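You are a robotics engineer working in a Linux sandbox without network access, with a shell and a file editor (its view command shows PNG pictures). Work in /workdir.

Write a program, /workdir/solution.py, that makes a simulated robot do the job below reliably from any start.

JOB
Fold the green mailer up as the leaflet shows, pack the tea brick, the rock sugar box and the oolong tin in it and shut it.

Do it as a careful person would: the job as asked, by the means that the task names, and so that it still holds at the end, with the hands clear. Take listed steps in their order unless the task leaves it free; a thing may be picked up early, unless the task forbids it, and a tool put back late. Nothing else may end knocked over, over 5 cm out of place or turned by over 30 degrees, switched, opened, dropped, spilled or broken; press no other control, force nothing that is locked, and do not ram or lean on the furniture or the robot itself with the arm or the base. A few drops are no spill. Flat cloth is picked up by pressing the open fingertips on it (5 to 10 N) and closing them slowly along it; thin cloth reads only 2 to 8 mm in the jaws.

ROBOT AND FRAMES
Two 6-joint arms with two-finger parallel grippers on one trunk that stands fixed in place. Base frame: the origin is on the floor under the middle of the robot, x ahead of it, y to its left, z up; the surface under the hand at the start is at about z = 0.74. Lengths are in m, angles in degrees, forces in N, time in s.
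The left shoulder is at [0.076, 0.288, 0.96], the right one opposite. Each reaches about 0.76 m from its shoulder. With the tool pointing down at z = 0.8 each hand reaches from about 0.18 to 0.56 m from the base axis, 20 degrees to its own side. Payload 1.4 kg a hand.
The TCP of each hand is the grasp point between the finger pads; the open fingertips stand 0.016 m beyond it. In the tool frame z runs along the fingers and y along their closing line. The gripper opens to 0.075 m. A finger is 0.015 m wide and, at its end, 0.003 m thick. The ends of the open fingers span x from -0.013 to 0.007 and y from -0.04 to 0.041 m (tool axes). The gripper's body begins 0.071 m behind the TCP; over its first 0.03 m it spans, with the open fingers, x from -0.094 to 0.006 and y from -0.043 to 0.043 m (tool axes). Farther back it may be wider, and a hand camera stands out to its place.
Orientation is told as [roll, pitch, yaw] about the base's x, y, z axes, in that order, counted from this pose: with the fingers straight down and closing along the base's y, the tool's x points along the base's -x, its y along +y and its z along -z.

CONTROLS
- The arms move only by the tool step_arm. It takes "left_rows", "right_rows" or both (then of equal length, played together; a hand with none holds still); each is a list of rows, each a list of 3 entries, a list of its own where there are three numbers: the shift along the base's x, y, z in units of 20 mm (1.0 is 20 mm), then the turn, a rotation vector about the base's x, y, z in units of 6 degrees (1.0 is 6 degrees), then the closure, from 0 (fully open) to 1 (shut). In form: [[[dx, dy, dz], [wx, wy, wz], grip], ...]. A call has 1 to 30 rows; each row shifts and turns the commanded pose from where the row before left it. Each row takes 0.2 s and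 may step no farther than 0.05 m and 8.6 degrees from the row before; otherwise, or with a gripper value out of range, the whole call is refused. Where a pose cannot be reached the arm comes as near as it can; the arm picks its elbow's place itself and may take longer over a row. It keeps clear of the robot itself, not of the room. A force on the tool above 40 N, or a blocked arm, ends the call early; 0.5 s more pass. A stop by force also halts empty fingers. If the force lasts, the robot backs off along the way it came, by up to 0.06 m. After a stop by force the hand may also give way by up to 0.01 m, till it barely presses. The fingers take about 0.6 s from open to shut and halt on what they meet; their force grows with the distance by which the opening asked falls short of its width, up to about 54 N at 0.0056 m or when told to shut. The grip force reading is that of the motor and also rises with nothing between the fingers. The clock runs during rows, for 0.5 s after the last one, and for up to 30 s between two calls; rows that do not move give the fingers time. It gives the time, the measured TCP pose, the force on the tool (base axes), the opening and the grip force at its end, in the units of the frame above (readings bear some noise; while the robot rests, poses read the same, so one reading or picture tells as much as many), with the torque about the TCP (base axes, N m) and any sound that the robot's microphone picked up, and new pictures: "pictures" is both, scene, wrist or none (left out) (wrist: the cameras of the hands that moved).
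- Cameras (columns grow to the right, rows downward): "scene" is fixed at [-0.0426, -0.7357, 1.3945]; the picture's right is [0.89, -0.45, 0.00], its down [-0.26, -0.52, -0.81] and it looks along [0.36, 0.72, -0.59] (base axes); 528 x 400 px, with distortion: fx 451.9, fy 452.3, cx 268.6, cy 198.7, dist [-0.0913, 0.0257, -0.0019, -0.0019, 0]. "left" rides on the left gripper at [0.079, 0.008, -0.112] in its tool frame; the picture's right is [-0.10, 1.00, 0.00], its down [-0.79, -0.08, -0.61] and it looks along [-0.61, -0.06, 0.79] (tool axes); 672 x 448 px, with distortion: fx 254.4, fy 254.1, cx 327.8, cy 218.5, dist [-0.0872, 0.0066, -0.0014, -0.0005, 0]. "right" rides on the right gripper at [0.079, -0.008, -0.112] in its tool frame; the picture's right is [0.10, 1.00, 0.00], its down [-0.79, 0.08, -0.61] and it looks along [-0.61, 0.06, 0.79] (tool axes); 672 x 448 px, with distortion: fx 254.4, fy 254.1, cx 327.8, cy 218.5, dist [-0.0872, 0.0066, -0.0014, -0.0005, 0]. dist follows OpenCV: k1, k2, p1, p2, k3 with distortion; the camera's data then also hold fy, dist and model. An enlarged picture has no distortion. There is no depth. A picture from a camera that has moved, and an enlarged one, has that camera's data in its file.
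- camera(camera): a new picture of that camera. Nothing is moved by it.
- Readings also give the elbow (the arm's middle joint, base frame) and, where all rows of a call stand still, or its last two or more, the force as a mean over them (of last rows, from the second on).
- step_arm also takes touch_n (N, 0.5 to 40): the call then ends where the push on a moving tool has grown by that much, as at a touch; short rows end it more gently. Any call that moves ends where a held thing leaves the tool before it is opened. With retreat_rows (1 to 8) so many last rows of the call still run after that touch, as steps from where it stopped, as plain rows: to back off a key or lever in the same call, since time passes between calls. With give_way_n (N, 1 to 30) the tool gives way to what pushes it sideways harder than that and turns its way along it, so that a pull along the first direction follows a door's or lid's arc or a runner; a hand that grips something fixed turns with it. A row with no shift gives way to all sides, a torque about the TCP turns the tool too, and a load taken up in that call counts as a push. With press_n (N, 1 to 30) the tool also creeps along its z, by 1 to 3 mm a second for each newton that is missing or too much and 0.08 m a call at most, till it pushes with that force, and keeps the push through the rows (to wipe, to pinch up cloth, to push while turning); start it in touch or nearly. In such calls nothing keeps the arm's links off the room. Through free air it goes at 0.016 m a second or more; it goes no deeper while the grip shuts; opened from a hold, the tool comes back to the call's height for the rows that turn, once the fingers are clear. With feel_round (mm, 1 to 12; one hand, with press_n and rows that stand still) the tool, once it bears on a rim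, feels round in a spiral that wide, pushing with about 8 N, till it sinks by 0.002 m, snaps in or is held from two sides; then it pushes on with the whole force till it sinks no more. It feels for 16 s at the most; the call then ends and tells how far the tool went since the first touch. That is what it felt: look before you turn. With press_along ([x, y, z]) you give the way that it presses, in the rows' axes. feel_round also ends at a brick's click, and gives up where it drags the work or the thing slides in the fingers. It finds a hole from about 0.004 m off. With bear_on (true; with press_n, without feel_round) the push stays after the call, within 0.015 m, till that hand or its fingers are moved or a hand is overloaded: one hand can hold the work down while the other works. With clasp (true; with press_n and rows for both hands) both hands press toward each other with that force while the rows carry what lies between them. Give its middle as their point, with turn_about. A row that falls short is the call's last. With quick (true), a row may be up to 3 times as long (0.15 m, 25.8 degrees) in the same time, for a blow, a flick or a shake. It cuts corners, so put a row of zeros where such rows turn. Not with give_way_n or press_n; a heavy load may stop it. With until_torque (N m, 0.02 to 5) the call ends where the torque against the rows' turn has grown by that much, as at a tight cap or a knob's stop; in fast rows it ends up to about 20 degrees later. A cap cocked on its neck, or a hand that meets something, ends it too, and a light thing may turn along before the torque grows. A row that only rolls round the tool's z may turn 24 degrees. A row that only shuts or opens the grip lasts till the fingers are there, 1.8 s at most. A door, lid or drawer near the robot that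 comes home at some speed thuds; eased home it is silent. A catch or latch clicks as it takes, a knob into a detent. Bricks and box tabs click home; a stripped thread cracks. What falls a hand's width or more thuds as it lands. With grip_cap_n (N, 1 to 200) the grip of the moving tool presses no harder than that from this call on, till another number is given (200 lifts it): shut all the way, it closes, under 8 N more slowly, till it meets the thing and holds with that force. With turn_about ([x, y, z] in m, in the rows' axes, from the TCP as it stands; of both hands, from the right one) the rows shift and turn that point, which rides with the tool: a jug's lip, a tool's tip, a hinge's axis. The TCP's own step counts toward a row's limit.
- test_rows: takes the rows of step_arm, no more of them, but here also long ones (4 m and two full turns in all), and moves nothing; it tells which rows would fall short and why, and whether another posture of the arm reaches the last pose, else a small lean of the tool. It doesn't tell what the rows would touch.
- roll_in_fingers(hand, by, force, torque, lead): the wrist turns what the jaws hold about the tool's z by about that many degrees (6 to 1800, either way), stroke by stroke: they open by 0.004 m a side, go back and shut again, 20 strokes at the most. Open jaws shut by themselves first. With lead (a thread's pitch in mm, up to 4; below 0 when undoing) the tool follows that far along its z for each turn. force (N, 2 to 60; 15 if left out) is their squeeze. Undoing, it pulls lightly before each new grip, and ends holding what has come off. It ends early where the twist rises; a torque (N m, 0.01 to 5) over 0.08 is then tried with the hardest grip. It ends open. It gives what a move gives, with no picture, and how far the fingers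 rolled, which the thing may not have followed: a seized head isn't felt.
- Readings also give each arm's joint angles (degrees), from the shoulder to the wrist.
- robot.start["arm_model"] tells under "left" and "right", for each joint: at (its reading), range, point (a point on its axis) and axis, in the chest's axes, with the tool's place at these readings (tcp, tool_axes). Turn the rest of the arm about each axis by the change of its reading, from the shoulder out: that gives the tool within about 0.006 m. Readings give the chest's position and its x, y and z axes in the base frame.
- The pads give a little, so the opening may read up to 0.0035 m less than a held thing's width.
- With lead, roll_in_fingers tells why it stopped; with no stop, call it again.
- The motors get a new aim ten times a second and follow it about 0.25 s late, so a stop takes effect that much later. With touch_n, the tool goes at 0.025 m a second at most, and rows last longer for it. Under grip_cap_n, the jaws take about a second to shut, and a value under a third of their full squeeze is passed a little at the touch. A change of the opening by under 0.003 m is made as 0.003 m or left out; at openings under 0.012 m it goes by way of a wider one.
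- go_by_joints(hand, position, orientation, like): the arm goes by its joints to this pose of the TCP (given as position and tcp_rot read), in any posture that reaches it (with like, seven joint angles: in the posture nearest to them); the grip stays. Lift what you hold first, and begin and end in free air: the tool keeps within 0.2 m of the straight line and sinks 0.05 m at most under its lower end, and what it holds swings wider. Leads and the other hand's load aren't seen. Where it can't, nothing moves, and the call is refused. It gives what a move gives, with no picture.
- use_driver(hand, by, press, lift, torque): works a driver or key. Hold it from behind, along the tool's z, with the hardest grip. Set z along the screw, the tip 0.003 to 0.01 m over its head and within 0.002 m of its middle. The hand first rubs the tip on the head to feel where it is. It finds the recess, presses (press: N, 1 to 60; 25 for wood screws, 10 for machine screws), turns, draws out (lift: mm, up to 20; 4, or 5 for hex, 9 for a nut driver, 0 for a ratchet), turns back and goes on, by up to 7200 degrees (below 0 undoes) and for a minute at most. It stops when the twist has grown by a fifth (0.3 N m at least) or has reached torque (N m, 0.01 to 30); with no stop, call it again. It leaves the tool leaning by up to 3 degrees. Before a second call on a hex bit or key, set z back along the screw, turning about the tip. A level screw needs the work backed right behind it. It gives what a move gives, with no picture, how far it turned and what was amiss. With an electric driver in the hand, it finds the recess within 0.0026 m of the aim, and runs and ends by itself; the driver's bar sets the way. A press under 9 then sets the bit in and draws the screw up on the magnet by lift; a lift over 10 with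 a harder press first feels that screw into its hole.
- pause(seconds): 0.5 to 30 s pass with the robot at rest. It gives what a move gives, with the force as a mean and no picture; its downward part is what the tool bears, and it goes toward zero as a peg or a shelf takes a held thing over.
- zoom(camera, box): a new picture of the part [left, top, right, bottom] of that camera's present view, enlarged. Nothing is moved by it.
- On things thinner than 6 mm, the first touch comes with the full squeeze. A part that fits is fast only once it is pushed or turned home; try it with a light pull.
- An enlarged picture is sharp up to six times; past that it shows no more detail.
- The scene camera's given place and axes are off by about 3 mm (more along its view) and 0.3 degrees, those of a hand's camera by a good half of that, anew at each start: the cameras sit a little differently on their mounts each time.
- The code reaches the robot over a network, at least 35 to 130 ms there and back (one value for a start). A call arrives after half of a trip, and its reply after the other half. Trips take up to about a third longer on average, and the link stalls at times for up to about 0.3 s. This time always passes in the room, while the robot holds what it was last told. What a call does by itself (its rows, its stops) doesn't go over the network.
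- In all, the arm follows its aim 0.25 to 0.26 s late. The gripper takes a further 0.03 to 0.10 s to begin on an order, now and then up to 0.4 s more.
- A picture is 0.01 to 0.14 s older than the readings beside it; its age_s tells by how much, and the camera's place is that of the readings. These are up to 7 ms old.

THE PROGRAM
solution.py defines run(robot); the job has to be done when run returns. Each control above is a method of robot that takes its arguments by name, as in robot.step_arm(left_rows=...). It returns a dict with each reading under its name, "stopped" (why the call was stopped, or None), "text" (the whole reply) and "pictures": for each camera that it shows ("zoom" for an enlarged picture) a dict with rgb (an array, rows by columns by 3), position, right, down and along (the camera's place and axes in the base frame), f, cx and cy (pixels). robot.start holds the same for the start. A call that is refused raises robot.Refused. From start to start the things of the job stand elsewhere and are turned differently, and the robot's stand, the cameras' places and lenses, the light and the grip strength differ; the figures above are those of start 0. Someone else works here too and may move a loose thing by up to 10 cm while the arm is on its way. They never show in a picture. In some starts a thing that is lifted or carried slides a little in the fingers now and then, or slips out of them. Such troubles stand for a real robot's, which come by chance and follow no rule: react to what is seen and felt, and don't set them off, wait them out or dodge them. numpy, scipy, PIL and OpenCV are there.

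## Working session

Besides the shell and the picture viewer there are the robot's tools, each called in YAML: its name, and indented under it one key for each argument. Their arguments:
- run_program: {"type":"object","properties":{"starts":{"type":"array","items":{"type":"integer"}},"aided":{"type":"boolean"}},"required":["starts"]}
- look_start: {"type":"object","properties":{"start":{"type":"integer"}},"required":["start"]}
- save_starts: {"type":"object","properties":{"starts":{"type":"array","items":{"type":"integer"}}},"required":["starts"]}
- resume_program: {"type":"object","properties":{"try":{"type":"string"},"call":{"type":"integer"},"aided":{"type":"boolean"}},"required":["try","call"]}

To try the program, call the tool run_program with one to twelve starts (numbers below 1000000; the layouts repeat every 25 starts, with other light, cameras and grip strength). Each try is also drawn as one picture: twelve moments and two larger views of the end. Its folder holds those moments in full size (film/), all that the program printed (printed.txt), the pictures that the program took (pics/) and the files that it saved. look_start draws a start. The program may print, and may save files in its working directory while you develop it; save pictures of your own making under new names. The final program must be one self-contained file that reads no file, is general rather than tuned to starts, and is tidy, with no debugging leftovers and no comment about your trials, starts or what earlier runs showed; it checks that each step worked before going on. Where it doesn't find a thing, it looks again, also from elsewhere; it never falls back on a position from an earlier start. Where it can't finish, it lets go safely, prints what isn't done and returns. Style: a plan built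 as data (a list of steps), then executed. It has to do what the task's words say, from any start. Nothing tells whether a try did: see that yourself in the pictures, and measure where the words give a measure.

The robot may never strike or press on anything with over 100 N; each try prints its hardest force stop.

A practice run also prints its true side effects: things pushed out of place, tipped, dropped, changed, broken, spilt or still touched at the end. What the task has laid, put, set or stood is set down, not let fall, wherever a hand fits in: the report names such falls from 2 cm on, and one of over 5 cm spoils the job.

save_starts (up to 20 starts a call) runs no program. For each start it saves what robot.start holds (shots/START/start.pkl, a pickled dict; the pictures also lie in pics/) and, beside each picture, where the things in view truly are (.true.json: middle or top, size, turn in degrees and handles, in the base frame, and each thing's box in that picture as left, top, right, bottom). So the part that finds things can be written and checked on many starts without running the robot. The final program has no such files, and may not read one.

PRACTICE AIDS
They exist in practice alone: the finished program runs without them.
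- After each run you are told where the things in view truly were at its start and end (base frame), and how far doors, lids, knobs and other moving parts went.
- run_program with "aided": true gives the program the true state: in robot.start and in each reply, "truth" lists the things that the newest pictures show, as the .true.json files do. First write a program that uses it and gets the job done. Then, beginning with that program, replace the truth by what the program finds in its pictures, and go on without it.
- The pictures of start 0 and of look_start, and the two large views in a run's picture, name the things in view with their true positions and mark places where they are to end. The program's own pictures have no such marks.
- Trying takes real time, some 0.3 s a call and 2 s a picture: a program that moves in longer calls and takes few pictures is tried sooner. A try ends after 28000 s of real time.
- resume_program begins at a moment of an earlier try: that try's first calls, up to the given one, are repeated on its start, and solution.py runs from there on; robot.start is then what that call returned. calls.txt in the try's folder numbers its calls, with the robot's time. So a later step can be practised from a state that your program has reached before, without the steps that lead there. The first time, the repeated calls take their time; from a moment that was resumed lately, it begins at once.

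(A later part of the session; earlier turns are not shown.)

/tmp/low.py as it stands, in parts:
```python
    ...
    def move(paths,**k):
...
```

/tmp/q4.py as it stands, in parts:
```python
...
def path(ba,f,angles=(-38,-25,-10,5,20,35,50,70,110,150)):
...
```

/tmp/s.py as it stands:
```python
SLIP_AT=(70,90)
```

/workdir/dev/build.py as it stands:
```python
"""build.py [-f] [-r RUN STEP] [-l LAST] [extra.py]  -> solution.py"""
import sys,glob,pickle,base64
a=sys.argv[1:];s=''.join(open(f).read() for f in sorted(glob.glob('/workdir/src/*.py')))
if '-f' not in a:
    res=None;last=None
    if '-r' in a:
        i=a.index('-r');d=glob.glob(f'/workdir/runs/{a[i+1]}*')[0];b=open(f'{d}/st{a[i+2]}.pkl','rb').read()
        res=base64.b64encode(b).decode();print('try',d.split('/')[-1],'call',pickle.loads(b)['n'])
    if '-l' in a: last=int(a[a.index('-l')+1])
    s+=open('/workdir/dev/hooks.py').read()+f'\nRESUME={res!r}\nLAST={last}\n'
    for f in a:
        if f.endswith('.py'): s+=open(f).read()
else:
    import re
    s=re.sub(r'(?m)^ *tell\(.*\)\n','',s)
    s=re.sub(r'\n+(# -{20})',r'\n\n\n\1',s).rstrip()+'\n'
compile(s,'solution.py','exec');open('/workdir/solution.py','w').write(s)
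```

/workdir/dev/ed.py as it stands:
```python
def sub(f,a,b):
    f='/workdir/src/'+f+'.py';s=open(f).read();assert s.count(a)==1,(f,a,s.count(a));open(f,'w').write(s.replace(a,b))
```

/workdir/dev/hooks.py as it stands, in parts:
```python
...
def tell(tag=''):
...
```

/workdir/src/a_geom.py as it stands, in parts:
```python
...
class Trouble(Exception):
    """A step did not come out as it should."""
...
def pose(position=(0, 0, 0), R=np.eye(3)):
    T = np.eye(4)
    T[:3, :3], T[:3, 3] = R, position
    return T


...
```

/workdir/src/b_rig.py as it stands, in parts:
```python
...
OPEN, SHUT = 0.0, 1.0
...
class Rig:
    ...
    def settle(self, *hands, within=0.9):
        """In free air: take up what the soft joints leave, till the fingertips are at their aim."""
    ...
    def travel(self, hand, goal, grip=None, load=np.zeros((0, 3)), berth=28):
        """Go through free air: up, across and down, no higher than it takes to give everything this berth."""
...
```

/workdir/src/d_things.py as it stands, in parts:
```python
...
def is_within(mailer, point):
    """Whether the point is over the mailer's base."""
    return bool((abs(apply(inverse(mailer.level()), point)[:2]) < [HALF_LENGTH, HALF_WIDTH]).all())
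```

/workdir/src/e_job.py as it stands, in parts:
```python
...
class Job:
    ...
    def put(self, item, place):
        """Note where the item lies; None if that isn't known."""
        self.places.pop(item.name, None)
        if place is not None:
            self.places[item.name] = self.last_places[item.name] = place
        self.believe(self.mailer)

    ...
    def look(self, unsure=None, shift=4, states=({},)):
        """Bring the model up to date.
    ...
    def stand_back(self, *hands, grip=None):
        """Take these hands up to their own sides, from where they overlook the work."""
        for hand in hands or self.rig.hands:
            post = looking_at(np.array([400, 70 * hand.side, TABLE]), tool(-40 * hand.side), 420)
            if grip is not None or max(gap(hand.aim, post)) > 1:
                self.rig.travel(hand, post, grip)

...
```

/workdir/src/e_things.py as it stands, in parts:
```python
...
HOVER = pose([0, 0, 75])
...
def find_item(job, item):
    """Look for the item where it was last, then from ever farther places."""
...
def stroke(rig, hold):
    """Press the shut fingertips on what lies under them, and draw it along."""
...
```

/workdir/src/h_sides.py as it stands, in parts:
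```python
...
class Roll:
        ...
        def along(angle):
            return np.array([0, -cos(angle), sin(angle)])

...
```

View /workdir/runs/085_start107/film.png

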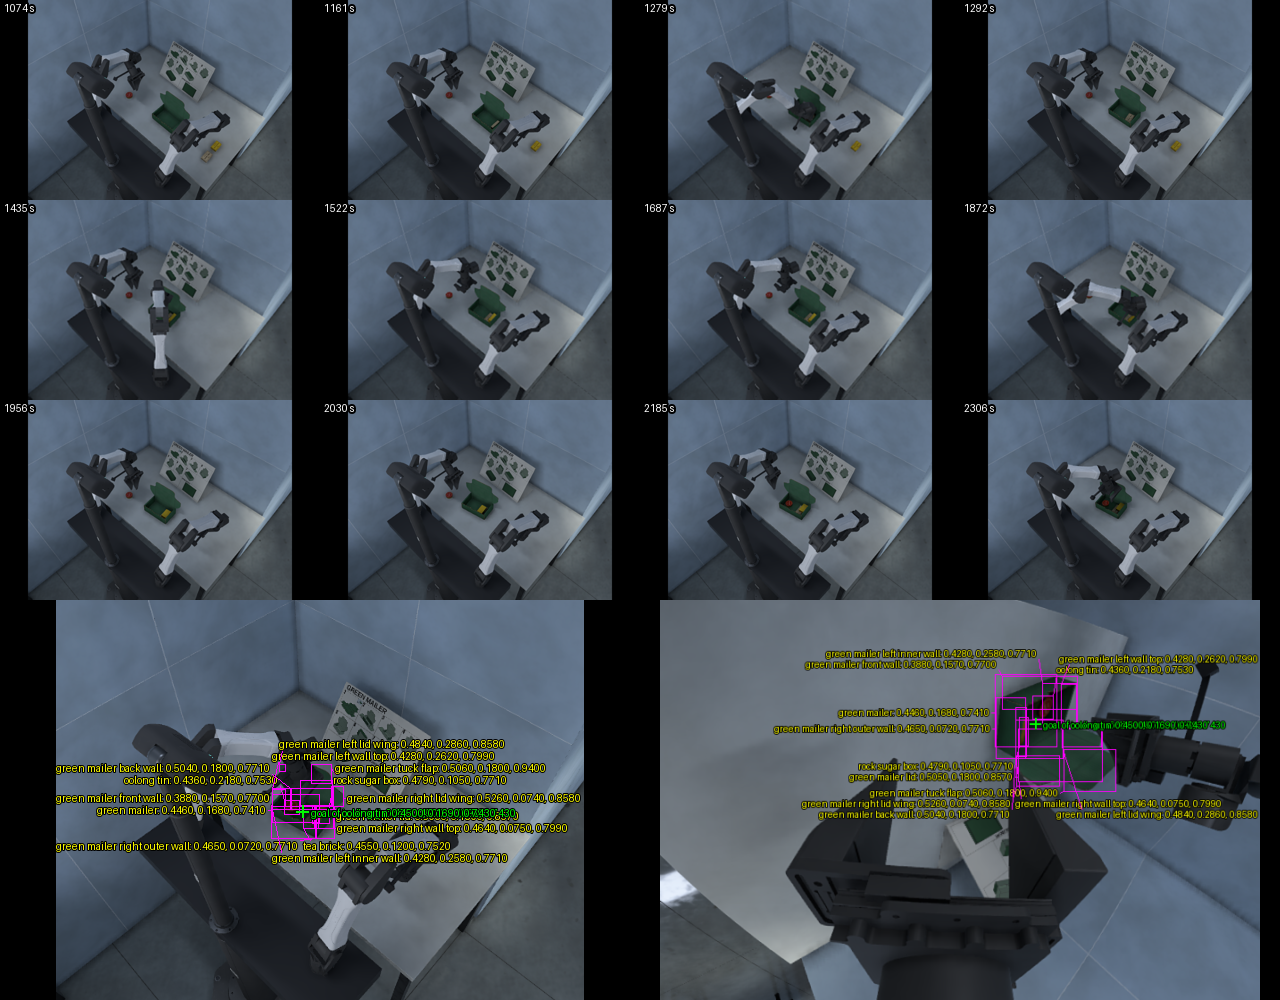

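```bash
cd /workdir; python3 - <<'E'
import sys; sys.path.insert(0,'dev')
from ed import sub
sub('e_things','''def stroke(rig, hold):
    """Press the shut fingertips on what lies under them, and draw it along."""
    hand, shift = hold.hand, (hold.drop - hold.pick)[:3, 3]
''','''def stroke(job, item, hold):
    """Press the shut fingertips on the item, and draw it along."""
    rig, hand, shift = job.rig, hold.hand, (hold.drop - hold.pick)[:3, 3]
''')
sub('e_things','''    rig.move({hand: [hold.drop, HOVER @ hold.drop]}, pace=20)

''','''    rig.move({hand: [hold.drop, HOVER @ hold.drop]}, pace=20)
    job.put(item, hold.goal)
    if is_within(job.mailer, hold.pick[:3, 3]):     # the box may have come along
        job.stand_back()
        job.look(shift=30)

''')
sub('e_things','''        stroke(job.rig, hold)
        job.put(item, hold.goal)
        find_item(job, item)
''','''        stroke(job, item, hold)
        find_item(job, item)
''')
sub('e_things','''        raise Trouble(f"the {item.name} isn't in the jaws")
''','''        raise Trouble(f"the {item.name} isn't in the jaws")
    job.misses = 0
''')
sub('e_job','''        self.places, self.last_places = {}, {}
''','''        self.places, self.last_places = {}, {}
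        self.misses = 0     # tries at packing since something was last in the jaws
''')
sub('i_pack','''def lay_flat(job, item):
''','''def feel_top(rig, hold):
    """Take the shut fingertips down by steps. Gives how far above the hold they meet something, or 0."""
    hand = hold.hand
    rig.travel(hand, HOVER @ hold.pick, SHUT)
    rig.settle(hand)
    for height in range(54, 0, -9):
        rig.move({hand: pose([0, 0, height]) @ hold.pick}, pace=6, rest=2)
        if (hand.tip - hand.aim)[2, 3] > 4:
            return (hand.tip - hold.pick)[2, 3]
    rig.move({hand: HOVER @ hold.pick}, pace=20)
    return 0


def lay_flat(job, item):
''')
sub('i_pack','''        job.rig.travel(hold.hand, HOVER @ hold.pick, SHUT)
        stroke(job.rig, hold)
        job.put(item, hold.goal)
    job.put(item, None)
''','''        top = pose([0, 0, feel_top(job.rig, hold)])
        tell('top %.1f' % top[2, 3])
        if top[2, 3]:
            stroke(job, item, hold._replace(pick=top @ hold.pick, drop=top @ hold.drop))
    job.put(item, None)
''')
sub('i_pack','''    if attempt > 1:
        lay_flat(job, item)
''','''    if attempt and job.misses + is_within(job.mailer, job.last_places[item.name][:3, 3]) > 1:
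        lay_flat(job, item)
    job.misses += 1
''')
E
grep -n "pickle\|RESUME" dev/hooks.py | head -20; python3 dev/build.py -f; python3 dev/unused.py
```

```text
4:import pickle, base64, time, traceback
129:        pickle.dump(dict(before=vars(before), args=(k.get('unsure'), k.get('shift', 4)), truth=t and vars(t), views=[(v.picture, v.pose, v.doubt, v.blind > 0) for v in log]), open(f'look{SPY.n}.pkl', 'wb'))
179:    st = pickle.loads(base64.b64decode(RESUME)) if RESUME else None
203:        pickle.dump(freeze(job, k + 1), open(f'st{k + 1}.pkl', 'wb'))
unused def run
undefined set()
lines 2222 longest 130 0
```

```bash
cd /workdir; python3 dev/build.py -r 078_start107 19 dev/slip.py /tmp/s.py
```

```text
try 078_start107 call 449
```

resume_program:
  try: "078_start107"
  call: 449
  aided: true

```text
start 107: the program ran to its end; ended at 2141 s after 504 calls; force stops 0; side effects: gift brick was dropped, not set down; tea brick was let fall 8 cm into its place; picture: runs/086_start107/film.png
truly, at the start (base frame, m): green mailer middle [0.363, 0.063, 0.741], turned -88.0 degrees; tea brick middle [0.432, -0.21, 0.749], turned -64.0 degrees; green mailer inside top [0.367, 0.063, 0.743], turned -88.0 degrees; rock sugar box middle [0.558, -0.197, 0.75], turned 8.0 degrees; oolong tin middle [0.446, 0.309, 0.75], turned -52.0 degrees; green mailer right inner wall middle [0.371, -0.128, 0.741], turned to 0.0 degrees (shut 90.0, open 0.0); green mailer front wall middle [0.275, 0.06, 0.741], turned to 0.0 degrees (shut 90.0, open 0.0); green mailer right wall top middle [0.369, -0.096, 0.741], turned to 0.0 degrees (shut 90.0, open 0.0); green mailer left front ear middle [0.271, 0.18, 0.741], turned to -0.0 degrees (shut 90.0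, open 0.0); green mailer left outer wall middle [0.357, 0.191, 0.741], turned to -0.0 degrees (shut 90.0, open 0.0); green mailer right outer wall middle [0.368, -0.064, 0.741], turned to -0.0 degrees (shut 90.0, open 0.0); green mailer left wall top middle [0.356, 0.223, 0.741], turned to 0.0 degrees (shut 90.0, open 0.0); green mailer right front ear middle [0.281, -0.061, 0.741], turned to -0.0 degrees (shut 90.0, open 0.0); green mailer left inner wall middle [0.354, 0.255, 0.741], turned to 0.0 degrees (shut 90.0, open 0.0); green mailer left back ear middle [0.444, 0.188, 0.741], turned to 0.0 degrees (shut 90.0, open 0.0); green mailer back wall middle [0.451, 0.067, 0.741], turned to -0.0 degrees (shut 90.0, open 0.0)
truly, at the end (base frame, m): green mailer middle [0.456, 0.065, 0.741], turned -94.0 degrees; tea brick middle [0.463, 0.011, 0.752], turned -3.0 degrees; green mailer inside top [0.46, 0.065, 0.743], turned -94.0 degrees; rock sugar box middle [0.472, 0.054, 0.762], turned -2.0 degrees; oolong tin middle [0.407, 0.371, 0.75], turned -149.0 degrees; green mailer lid middle [0.517, 0.061, 0.857], turned to -0.7 degrees (shut 90.0, open 0.0); green mailer tuck flap middle [0.519, 0.061, 0.94], turned to -0.0 degrees (shut 90.0, open 0.0); green mailer front wall middle [0.397, 0.069, 0.77], turned to 90.1 degrees (shut 90.0, open 0.0); green mailer right wall top middle [0.45, -0.03, 0.799], turned to 92.3 degrees (shut 90.0, open 0.0); green mailer left wall top middle [0.463, 0.16, 0.799], turned to 92.9 degrees (shut 90.0, open 0.0); green mailer right lid wing middle [0.51, -0.047, 0.858], turned to 0.1 degrees (shut 90.0, open 0.0); green mailer left lid wing middle [0.524, 0.169, 0.858], turned to 0.0 degrees (shut 90.0, open 0.0); green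 mailer back wall middle [0.516, 0.061, 0.771], turned to 89.4 degrees (shut 90.0, open 0.0); green mailer right inner wall middle [0.45, -0.026, 0.771], turned to 87.0 degrees (shut 90.0, open 0.0); green mailer left inner wall middle [0.462, 0.156, 0.771], turned to 86.4 degrees (shut 90.0, open 0.0); green mailer right outer wall middle [0.45, -0.033, 0.771], turned to 89.5 degrees (shut 90.0, open 0.0)
truly, parts that move: green mailer right inner wall turns from 90 (shut) to 0 (open) degrees: 0 at the start, 0 to 87 on the way, 87 at the end; green mailer front wall turns from 90 (shut) to 0 (open) degrees: 0 at the start, 0 to 90.1 on the way, 90.1 at the end; green mailer right wall top turns from 90 (shut) to 0 (open) degrees: 0 at the start, 0 to 92.3 on the way, 92.3 at the end; green mailer left front ear turns from 90 (shut) to 0 (open) degrees: -0 at the start, -0 to 89.5 on the way, 89.5 at the end; green mailer left outer wall turns from 90 (shut) to 0 (open) degrees: -0 at the start, -0 to 89.5 on the way, 89.5 at the end; green mailer right outer wall turns from 90 (shut) to 0 (open) degrees: -0 at the start, -0 to 89.5 on the way, 89.5 at the end; green mailer left wall top turns from 90 (shut) to 0 (open) degrees: 0 at the start, 0 to 92.9 on the way, 92.9 at the end; green mailer right front ear turns from 90 (shut) to 0 (open) degrees: -0 at the start, -0 to 89.5 on the way, 89.5 at the end
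pack the tea brick: the arm stopped: emulated: the held thing left the tool
pack the rock sugar box: the arm stopped: emulated: the held thing left the tool
landed rock sugar box [76.  1. 41.] tilt 77 fresh
pack the rock sugar box: the rock sugar box isn't to be seen
landed rock sugar box [76.  1. 41.] tilt 77 fresh
pack the rock sugar box: the rock sugar box isn't to be seen
landed rock sugar box [76.  1. 41.] tilt 77 fresh
pack the rock sugar box: the rock sugar box doesn't stay in sight
landed rock sugar box [ 1.  5. 31.] tilt 180 fresh
pack the rock sugar box: the rock sugar box isn't in the jaws
landed rock sugar box [ 1.  5. 31.] tilt 180 fresh
pack the rock sugar box: the rock sugar box isn't in the jaws
landed rock sugar box [-45.2   0.1  22. ] tilt 149 fresh
pack the rock sugar box: the rock sugar box isn't in the jaws
FAILED at 20 pack the rock sugar box
END fr=90 ba=89 LFE=90 LBE=90 LW=90 LT=93 LI=86 RFE=90 RBE=90 RW=90 RT=92 RI=87
```

```bash
cd /workdir; cut -c1-150 runs/086_start107/log.txt | head -80; ls runs/086_start107/pics | tail -30 | tr '\n' ' '
```

```text
#455 hover [-2.   1.3  0. ] 0.1 T@442,-4,-91 fr=90 ba=89 LFE=90 LBE=90 LW=90 LT=93 LI=86 RFE=90 RBE=90 RW=90 RT=92 RI=87
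#459 gripped 44.8 of 45 [-1.3 -0.6 -1.1] T@442,-4,-91
#464 SLIP tea brick at [ 64.5  -9.4 118.3]
pack the tea brick: the arm stopped: emulated: the held thing left the tool
#473 look s492 m0.26 d [-17.    1.3] 0.6 
#landed tea brick [182.4 -19.8  94. ] tilt 13 
#487 gripped 44.8 of 45 [-0.3 -0.3 -0.6] T@441,-4,-90
#495 down [-3.1  2.4 -2. ] T@441,-4,-90
#501 seen -1.3 T@441,-4,-90
#501 [19] pack the tea brick (1s) @425,-3,-90 | T@441,-4,-90
   items  brick[49. -2. 12.]y89t180
#504 hover [-5.   1.3  0. ] 0.1 T@441,-4,-90
#510 gripped 41.3 of 42 [ 0.4  0.9 -0.1] T@441,-4,-90
#515 SLIP rock sugar box at [ 64.6   6.7 124.3]
pack the rock sugar box: the arm stopped: emulated: the held thing left the tool
#524 look s471 m0.28 d [-16.    0.6] -0.2 
landed rock sugar box [76.  1. 41.] tilt 77 fresh
pack the rock sugar box: the rock sugar box isn't to be seen
#666 look s511 m0.25 d [-16.7   1.7] -0.3 
landed rock sugar box [76.  1. 41.] tilt 77 fresh
pack the rock sugar box: the rock sugar box isn't to be seen
#714 look s512 m0.25 d [-16.3   1.6] -0.3 
landed rock sugar box [76.  1. 41.] tilt 77 fresh
#722 patch [76.9  7.7 30. ] True T@441,-4,-90
#729 top 36.8 T@441,-4,-90
#741 look s504 m0.25 d [-15.4  -0.2] -0.2 
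#761 JUMP tea brick [0.44, -0.053, 0.752] -> [0.435, 0.009, 0.752]
#767 look s508 m0.24 d [-15.4   1. ] 0.2 
#769 seen 0.2 T@442,1,-90
#775 hover [-8.6 -6.4  0. ] 0.1 T@442,1,-90
#779 hover [ 0.8 11.4  0. ] -0.1 T@442,1,-90
#785 hover [  0.8 -11.6   0. ] 1.1 T@442,1,-90
#789 hover [-0.5 11.7  0. ] -1.0 T@442,1,-90
#792 hover [  1.1 -11.    0. ] 1.0 T@442,1,-90
pack the rock sugar box: the rock sugar box doesn't stay in sight
#800 look s509 m0.25 d [-15.8   2.2] 0.2 
landed rock sugar box [ 1.  5. 31.] tilt 180 fresh
#805 DRIFT right [ 0.7 -1.9 -8.1] 1.2 [0. 0. 0.] [0.1, 1.1, 0.4]
#808 patch [ 1.2  4.5 30. ] True T@442,1,-90
#818 top 16.4 T@442,1,-90
#824 JUMP tea brick [0.435, 0.009, 0.752] -> [0.426, 0.081, 0.752]
#830 look s569 m0.20 d [-13.8   2.5] 0.3 
#837 gripped 53.7 of 42 [ 8.  -1.9 13. ] T@441,71,-90
pack the rock sugar box: the rock sugar box isn't in the jaws
#847 look s567 m0.19 d [-14.    2.4] -0.2 
landed rock sugar box [ 1.  5. 31.] tilt 180 fresh
#856 patch [ 0.   2.3 30. ] True T@442,72,-90
#865 top 16.0 T@442,72,-90
#875 look s552 m0.20 d [-14.1   4. ] -0.4 
#882 hover [13.4  0.9  0. ] 0.1 T@442,73,-90
#892 hover [ 9.1 -0.1  0. ] -0.0 T@442,73,-90
#895 hover [-5.3  0.4  0. ] -0.6 T@442,73,-90
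#898 gripped 54.0 of 42 [ 9.8 -4.7 12.4] T@451,69,-94
pack the rock sugar box: the rock sugar box isn't in the jaws
#908 look s547 m0.21 d [-14.1   2.8] 0.4 
landed rock sugar box [-45.2   0.1  22. ] tilt 149 fresh
#917 patch [-45.1  -3.6  30. ] True T@451,70,-95
#928 top 13.8 T@451,70,-95
#934 JUMP tea brick [0.445, 0.075, 0.752] -> [0.456, 0.016, 0.752]
#940 look s546 m0.21 d [-14.1   3. ] -0.6 
#945 hover [-0.9  2.3  0. ] 0.6 T@451,69,-94
#948 gripped 54.0 of 42 [ 8.  -6.1 13.2] T@456,65,-94
pack the rock sugar box: the rock sugar box isn't in the jaws
#953 [20] pack the rock sugar box (19s) @437,72,-95 | T@456,65,-94
   items  brick[53.4 10.7 12. ]y-89t180 box[ 9.9 16.7 22. ]y-88t152
FAILED at 20 pack the rock sugar box
END fr=90 ba=89 LFE=90 LBE=90 LW=90 LT=93 LI=86 RFE=90 RBE=90 RW=90 RT=92 RI=87
938_right.json 938_right.png 939_scene.json 939_scene.png 941_left.json 941_left.png 946_left.json 946_left.png 951_left.json 951_left.png 953_left.json 953_left.png 956_left.json 956_left.png 959_left.json 959_left.png 970_left.json 970_left.png 971_right.json 971_right.png 972_scene.json 972_scene.png 974_right.json 974_right.png 977_left.json 977_left.png 979_left.json 979_left.png 981_left.json 981_left.png 
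```

```bash
cd /workdir; grep -l "left the tool\|left the" runs/0[4-7]*/printed.txt | head -20; for s in 203 205; do echo == $s; cat runs/079_start$s/printed.txt | cut -c1-260; done; grep -n -i "left the\|leaves" runs/079_start203/calls.txt | head; head -5 runs/079_start203/calls.txt
```

```text
runs/057_start2/printed.txt
runs/057_start4/printed.txt
runs/058_start4/printed.txt
runs/061_start3/printed.txt
runs/061_start4/printed.txt
runs/068_start11/printed.txt
runs/071_start11/printed.txt
runs/071_start17/printed.txt
runs/071_start6/printed.txt
runs/074_start11/printed.txt
runs/074_start17/printed.txt
runs/075_start120/printed.txt
runs/078_start104/printed.txt
runs/078_start2/printed.txt
runs/079_start203/printed.txt
runs/079_start205/printed.txt
== 203
set aside what is in the way: the rock sugar box isn't in the jaws
pack the tea brick: the arm stopped: stopped in row 17 (right hand): the held thing left the tool; the commanded pose is now the measured one
pack the tea brick: the arm stopped: stopped in row 12 (right hand): the held thing left the tool; the commanded pose is now the measured one
pack the tea brick: the arm stopped: stopped in row 9 (right hand): the held thing left the tool; the commanded pose is now the measured one
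Not done: pack the tea brick; pack the rock sugar box; pack the oolong tin; tuck the lid's wings in; bend the flap; tuck the flap in; press the lid home
== 205
pack the tea brick: the arm stopped: stopped in row 1 (right hand): the held thing left the tool; the commanded pose is now the measured one
pack the rock sugar box: the arm stopped: stopped in row 17 (right hand): the held thing left the tool; the commanded pose is now the measured one
The mailer is packed and shut.
1 3.2 s step_arm
2 6.4 s step_arm
3 6.5 s camera
4 6.7 s camera
5 6.8 s camera
```

```bash
cd /workdir; for f in $(grep -l "left the tool" runs/0[5-7]*/log.txt); do echo "== $f"; grep -B2 -A3 "^  #.*left the tool" $f | grep -v "^pack\|^set aside" | cut -c1-120; done 2>/dev/null | head -120
```

```text
== runs/057_start2/log.txt
#90 hover [0.9 0.  0. ] -0.3 T@373,136,-124
#93 gripped 44.7 of 45 [-0.1  0.3 -1.5] T@373,136,-124
  #95 stopped: stopped in row 1 (right hand): the held thing left the tool; the commanded pose is now the measured o
#104 look s619 m0.16 d [-13.9  10.9] 1.6 
#110 hover [-5.1 12.1  0. ] 1.9 T@373,136,-124
== runs/057_start4/log.txt
#86 hover [-0.1  1.4  0. ] 0.4 T@446,29,-128
#90 gripped 41.0 of 42 [-2.8 -0.4 -1.8] T@446,29,-128
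  #92 stopped: stopped in row 10 (right hand): the held thing left the tool; the commanded pose is now the measured 
#101 look s792 m0.07 d [-2.8 13.3] 1.8 
#106 hover [ 6.8 18.1  0. ] 3.5 T@446,29,-128
== runs/058_start4/log.txt
#48 hover [ 1.7 -2.3  0. ] -0.0 T@446,29,-128
#51 gripped 51.8 of 53 [-1.9 -0.4 -2.2] T@446,29,-128
  #53 stopped: stopped in row 25 (left hand): the held thing left the tool; the commanded pose is now the measured o
#62 look s804 m0.09 d [-3.7 13.9] 2.0 
#69 hover [ 6.2 18.5  0. ] 3.5 T@446,29,-128
== runs/061_start3/log.txt
#83 hover [-1.   1.2  0. ] 0.1 T@333,-35,-59
#87 gripped 65.0 of 66 [-0.3  0.4 -2.1] T@333,-35,-59
  #90 stopped: stopped in row 1 (right hand): the held thing left the tool; the commanded pose is now the measured o
#100 look s616 m0.07 d [ 4.4 -4.9] -1.0 
#101 [2] set aside what is in the way (2s) @337,-40,-60 | T@333,-35,-59
--
#170 [4] gauge the arms at the work spot (3s) @397,-1,-2 | T@392,4,-1
#185 look s470 m0.10 d [ 5.2 -6.6] -1.0 
  #193 stopped: stopped in row 9 (right hand): the held thing left the tool; the commanded pose is now the measured o
#199 look s489 m0.11 d [ 3.7 -6.1] -1.5 
#199 [5] start the front crease (1s) @395,12,-2 | T@391,18,-1 fr=20
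#217 look s471 m0.05 d [ 4.  -3.6] -1.2 
== runs/061_start4/log.txt
#353 shut 27.0 T@407,-20,-81 ba=75 RFE=97 RI=113
#354 open T@418,-7,-83 ba=76 RFE=94 RT=30 RI=111
  #355 stopped: stopped in row 3 (right hand): the held thing left the tool; the commanded pose is now the measured o
roll the right side wall over till it clicks: the arm stopped: stopped in row 3 (right hand): the held thing left the to
#364 look s789 m0.15 d [-6.1 12.6] 1.2 LBE:81/72 RT:-16/23 RI:107/66
#372 under T@388,3,-83 fr=83 ba=75 RFE=81 RBE=79 RW=51 RT=23 RI=66
== runs/068_start11/log.txt
#56 hover [-0.3 -0.7  0. ] -0.2 T@522,44,131
#60 gripped 41.4 of 42 [ 0.   1.3 -1.9] T@522,44,131
  #63 stopped: stopped in row 2 (right hand): the held thing left the tool; the commanded pose is now the measured o
#72 look s692 m0.05 d [  1.8 -14.6] -1.1 
#78 hover [  8.7 -24.7   0. ] -0.0 T@522,44,131
--
#167 [4] gauge the arms at the work spot (2s) @412,14,178 | T@411,27,179
#182 look s489 m0.13 d [ 0.5 -9.6] -0.9 
  #188 stopped: stopped in row 9 (left hand): the held thing left the tool; the commanded pose is now the measured on
#194 look s497 m0.12 d [ -0.2 -10.2] -0.7 
#194 [5] start the front crease (1s) @412,-1,177 | T@412,9,178 fr=20
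#210 look s436 m0.15 d [ -3.4 -12.3] -1.2 
--
#468 hover [ 0.1 -0.8  0. ] -0.1 T@427,14,-89
#474 gripped 41.4 of 42 [-0.7  0.1 -1.6] T@427,14,-89
  #475 stopped: stopped in row 3 (right hand): the held thing left the tool; the commanded pose is now the measured o
#484 look s664 m0.26 d [ -3.2 -12.8] -0.6 
#489 hover [-0.1  1.2  0. ] -0.2 T@427,14,-89
== runs/068_start13/log.txt
#196 look s619 m0.10 d [-5.8  4.7] 0.2 
#209 look s618 m0.09 d [-6.2  5. ] 0.1 
  #215 stopped: stopped in row 9 (left hand): the held thing left the tool; the commanded pose is now the measured on
#221 look s670 m0.08 d [-6.5  5.9] -0.0 
#221 [5] start the front crease (1s) @407,-7,-178 | T@413,-13,-178 fr=30
#238 look s505 m0.10 d [-7.6 -0.2] -0.8 
== runs/068_start15/log.txt
#141 [4] gauge the arms at the work spot (2s) @397,3,-2 | T@401,8,-1
#156 look s563 m0.11 d [-2.4 -6.3] -0.4 
  #163 stopped: stopped in row 9 (right hand): the held thing left the tool; the commanded pose is now the measured o
#169 look s565 m0.12 d [-2.7 -6.5] -0.7 
#169 [5] start the front crease (1s) @401,19,-4 | T@404,26,-3 fr=20
#187 look s486 m0.10 d [-4.7 -5. ] -0.7 fr:19/22
--
#531 rolled 0.5 [-31.4   6.4   3.3] 5.7 T@413,37,-103 ba=90 RBE=87
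#532 rolled 0.5 [-31.7   3.9   3.9] 11.1 T@413,37,-103
  #533 stopped: stopped in row 5 (right hand): the held thing left the tool; the commanded pose is now the measured o
#533 rolled 0.0 [-32.3  -0.1   5.5] 17.3 T@416,35,-102 t1 fr=86 ba=74 LFE=82 LBE=80 RBE=76 RW=5 RT=22
#535 open T@416,37,-102 fr=87 ba=90 RW=4
#536 up [ 1.   4.6 -1. ] T@415,36,-102 fr=88 RW=11
== runs/068_start4/log.txt
#182 look s734 m0.08 d [ 1.7 11. ] 0.9 fr:5/8
#196 look s708 m0.07 d [ 1.5 10.5] 1.7 fr:16/20
  #203 stopped: stopped in row 9 (left hand): the held thing left the tool; the commanded pose is now the measured on
#209 look s720 m0.09 d [ 1.5 13.2] 1.2 fr:26/30
#209 [5] start the front crease (2s) @407,-24,-180 | T@405,-37,179 fr=30
#226 look s644 m0.10 d [-2.3  9. ] 1.5 
== runs/068_start5/log.txt
#166 [4] gauge the arms at the work spot (2s) @400,-2,-1 | T@396,-2,-1
#178 look s519 m0.08 d [ 3.7 -2. ] 0.0 
  #184 stopped: stopped in row 9 (right hand): the held thing left the tool; the commanded pose is now the measured o
#190 look s551 m0.11 d [ 1.8 -1.6] -0.5 
#190 [5] start the front crease (1s) @408,15,-7 | T@406,17,-6 fr=21
#208 look s460 m0.07 d [1.9 3.2] -0.0 
== runs/071_start11/log.txt
#158 [4] gauge the arms at the work spot (2s) @410,11,178 | T@410,23,179
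#173 look s418 m0.08 d [-0.2 -8.6] -1.2 
  #179 stopped: stopped in row 9 (left hand): the held thing left the tool; the commanded pose is now the measured on
#185 look s417 m0.08 d [-2.9 -7.9] -0.3 
#185 [5] start the front crease (1s) @416,-2,-175 | T@419,6,-175 fr=21
#202 look s393 m0.10 d [ -2.3 -12. ] -1.1 
--
#421 hover [-0.1 -0.1  0. ] 0.2 T@424,18,-88
#425 gripped 44.7 of 45 [-1.1  0.4 -1.3] T@424,18,-88
  #427 stopped: stopped in row 5 (right hand): the held thing left the tool; the commanded pose is now the measured o
#436 look s477 m0.27 d [ -4.4 -12.8] -1.3 
#441 hover [-0.4  0.1  0. ] -0.3 T@424,18,-88
== runs/071_start12/log.txt
#128 [4] gauge the arms at the work spot (2s) @407,-7,-1 | T@417,-14,-3
#143 look s454 m0.06 d [-10.1   5.8] 1.0 
  #151 stopped: stopped in row 9 (right hand): the held thing left the tool; the commanded pose is now the measured o
#157 look s482 m0.06 d [-11.8   5.5] 1.4 
#157 [5] start the front crease (1s) @407,11,-3 | T@419,6,-4 fr=20
#174 look s432 m0.06 d [-10.8   9.5] 1.1 
== runs/071_start13/log.txt
#150 [4] gauge the arms at the work spot (2s) @405,-7,-178 | T@412,-10,-178
#165 look s494 m0.06 d [-6.   4.2] -0.7 
  #171 stopped: stopped in row 9 (left hand): the held thing left the tool; the commanded pose is now the measured on
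#177 look s489 m0.07 d [-6.4  5.6] -0.3 
#177 [5] start the front crease (1s) @406,-8,-177 | T@412,-14,-177 fr=21
#195 look s392 m0.11 d [-7.9  0.2] -0.8 
== runs/071_start17/log.txt
```

```bash
cd /workdir; python3 dev/build.py -f; python3 dev/unused.py; cp -r src backup/src_087; cp solution.py backup/solution_087.py; grep -c "tell(" solution.py
```

```text
unused def run
undefined set()
lines 2222 longest 130 0
0
```

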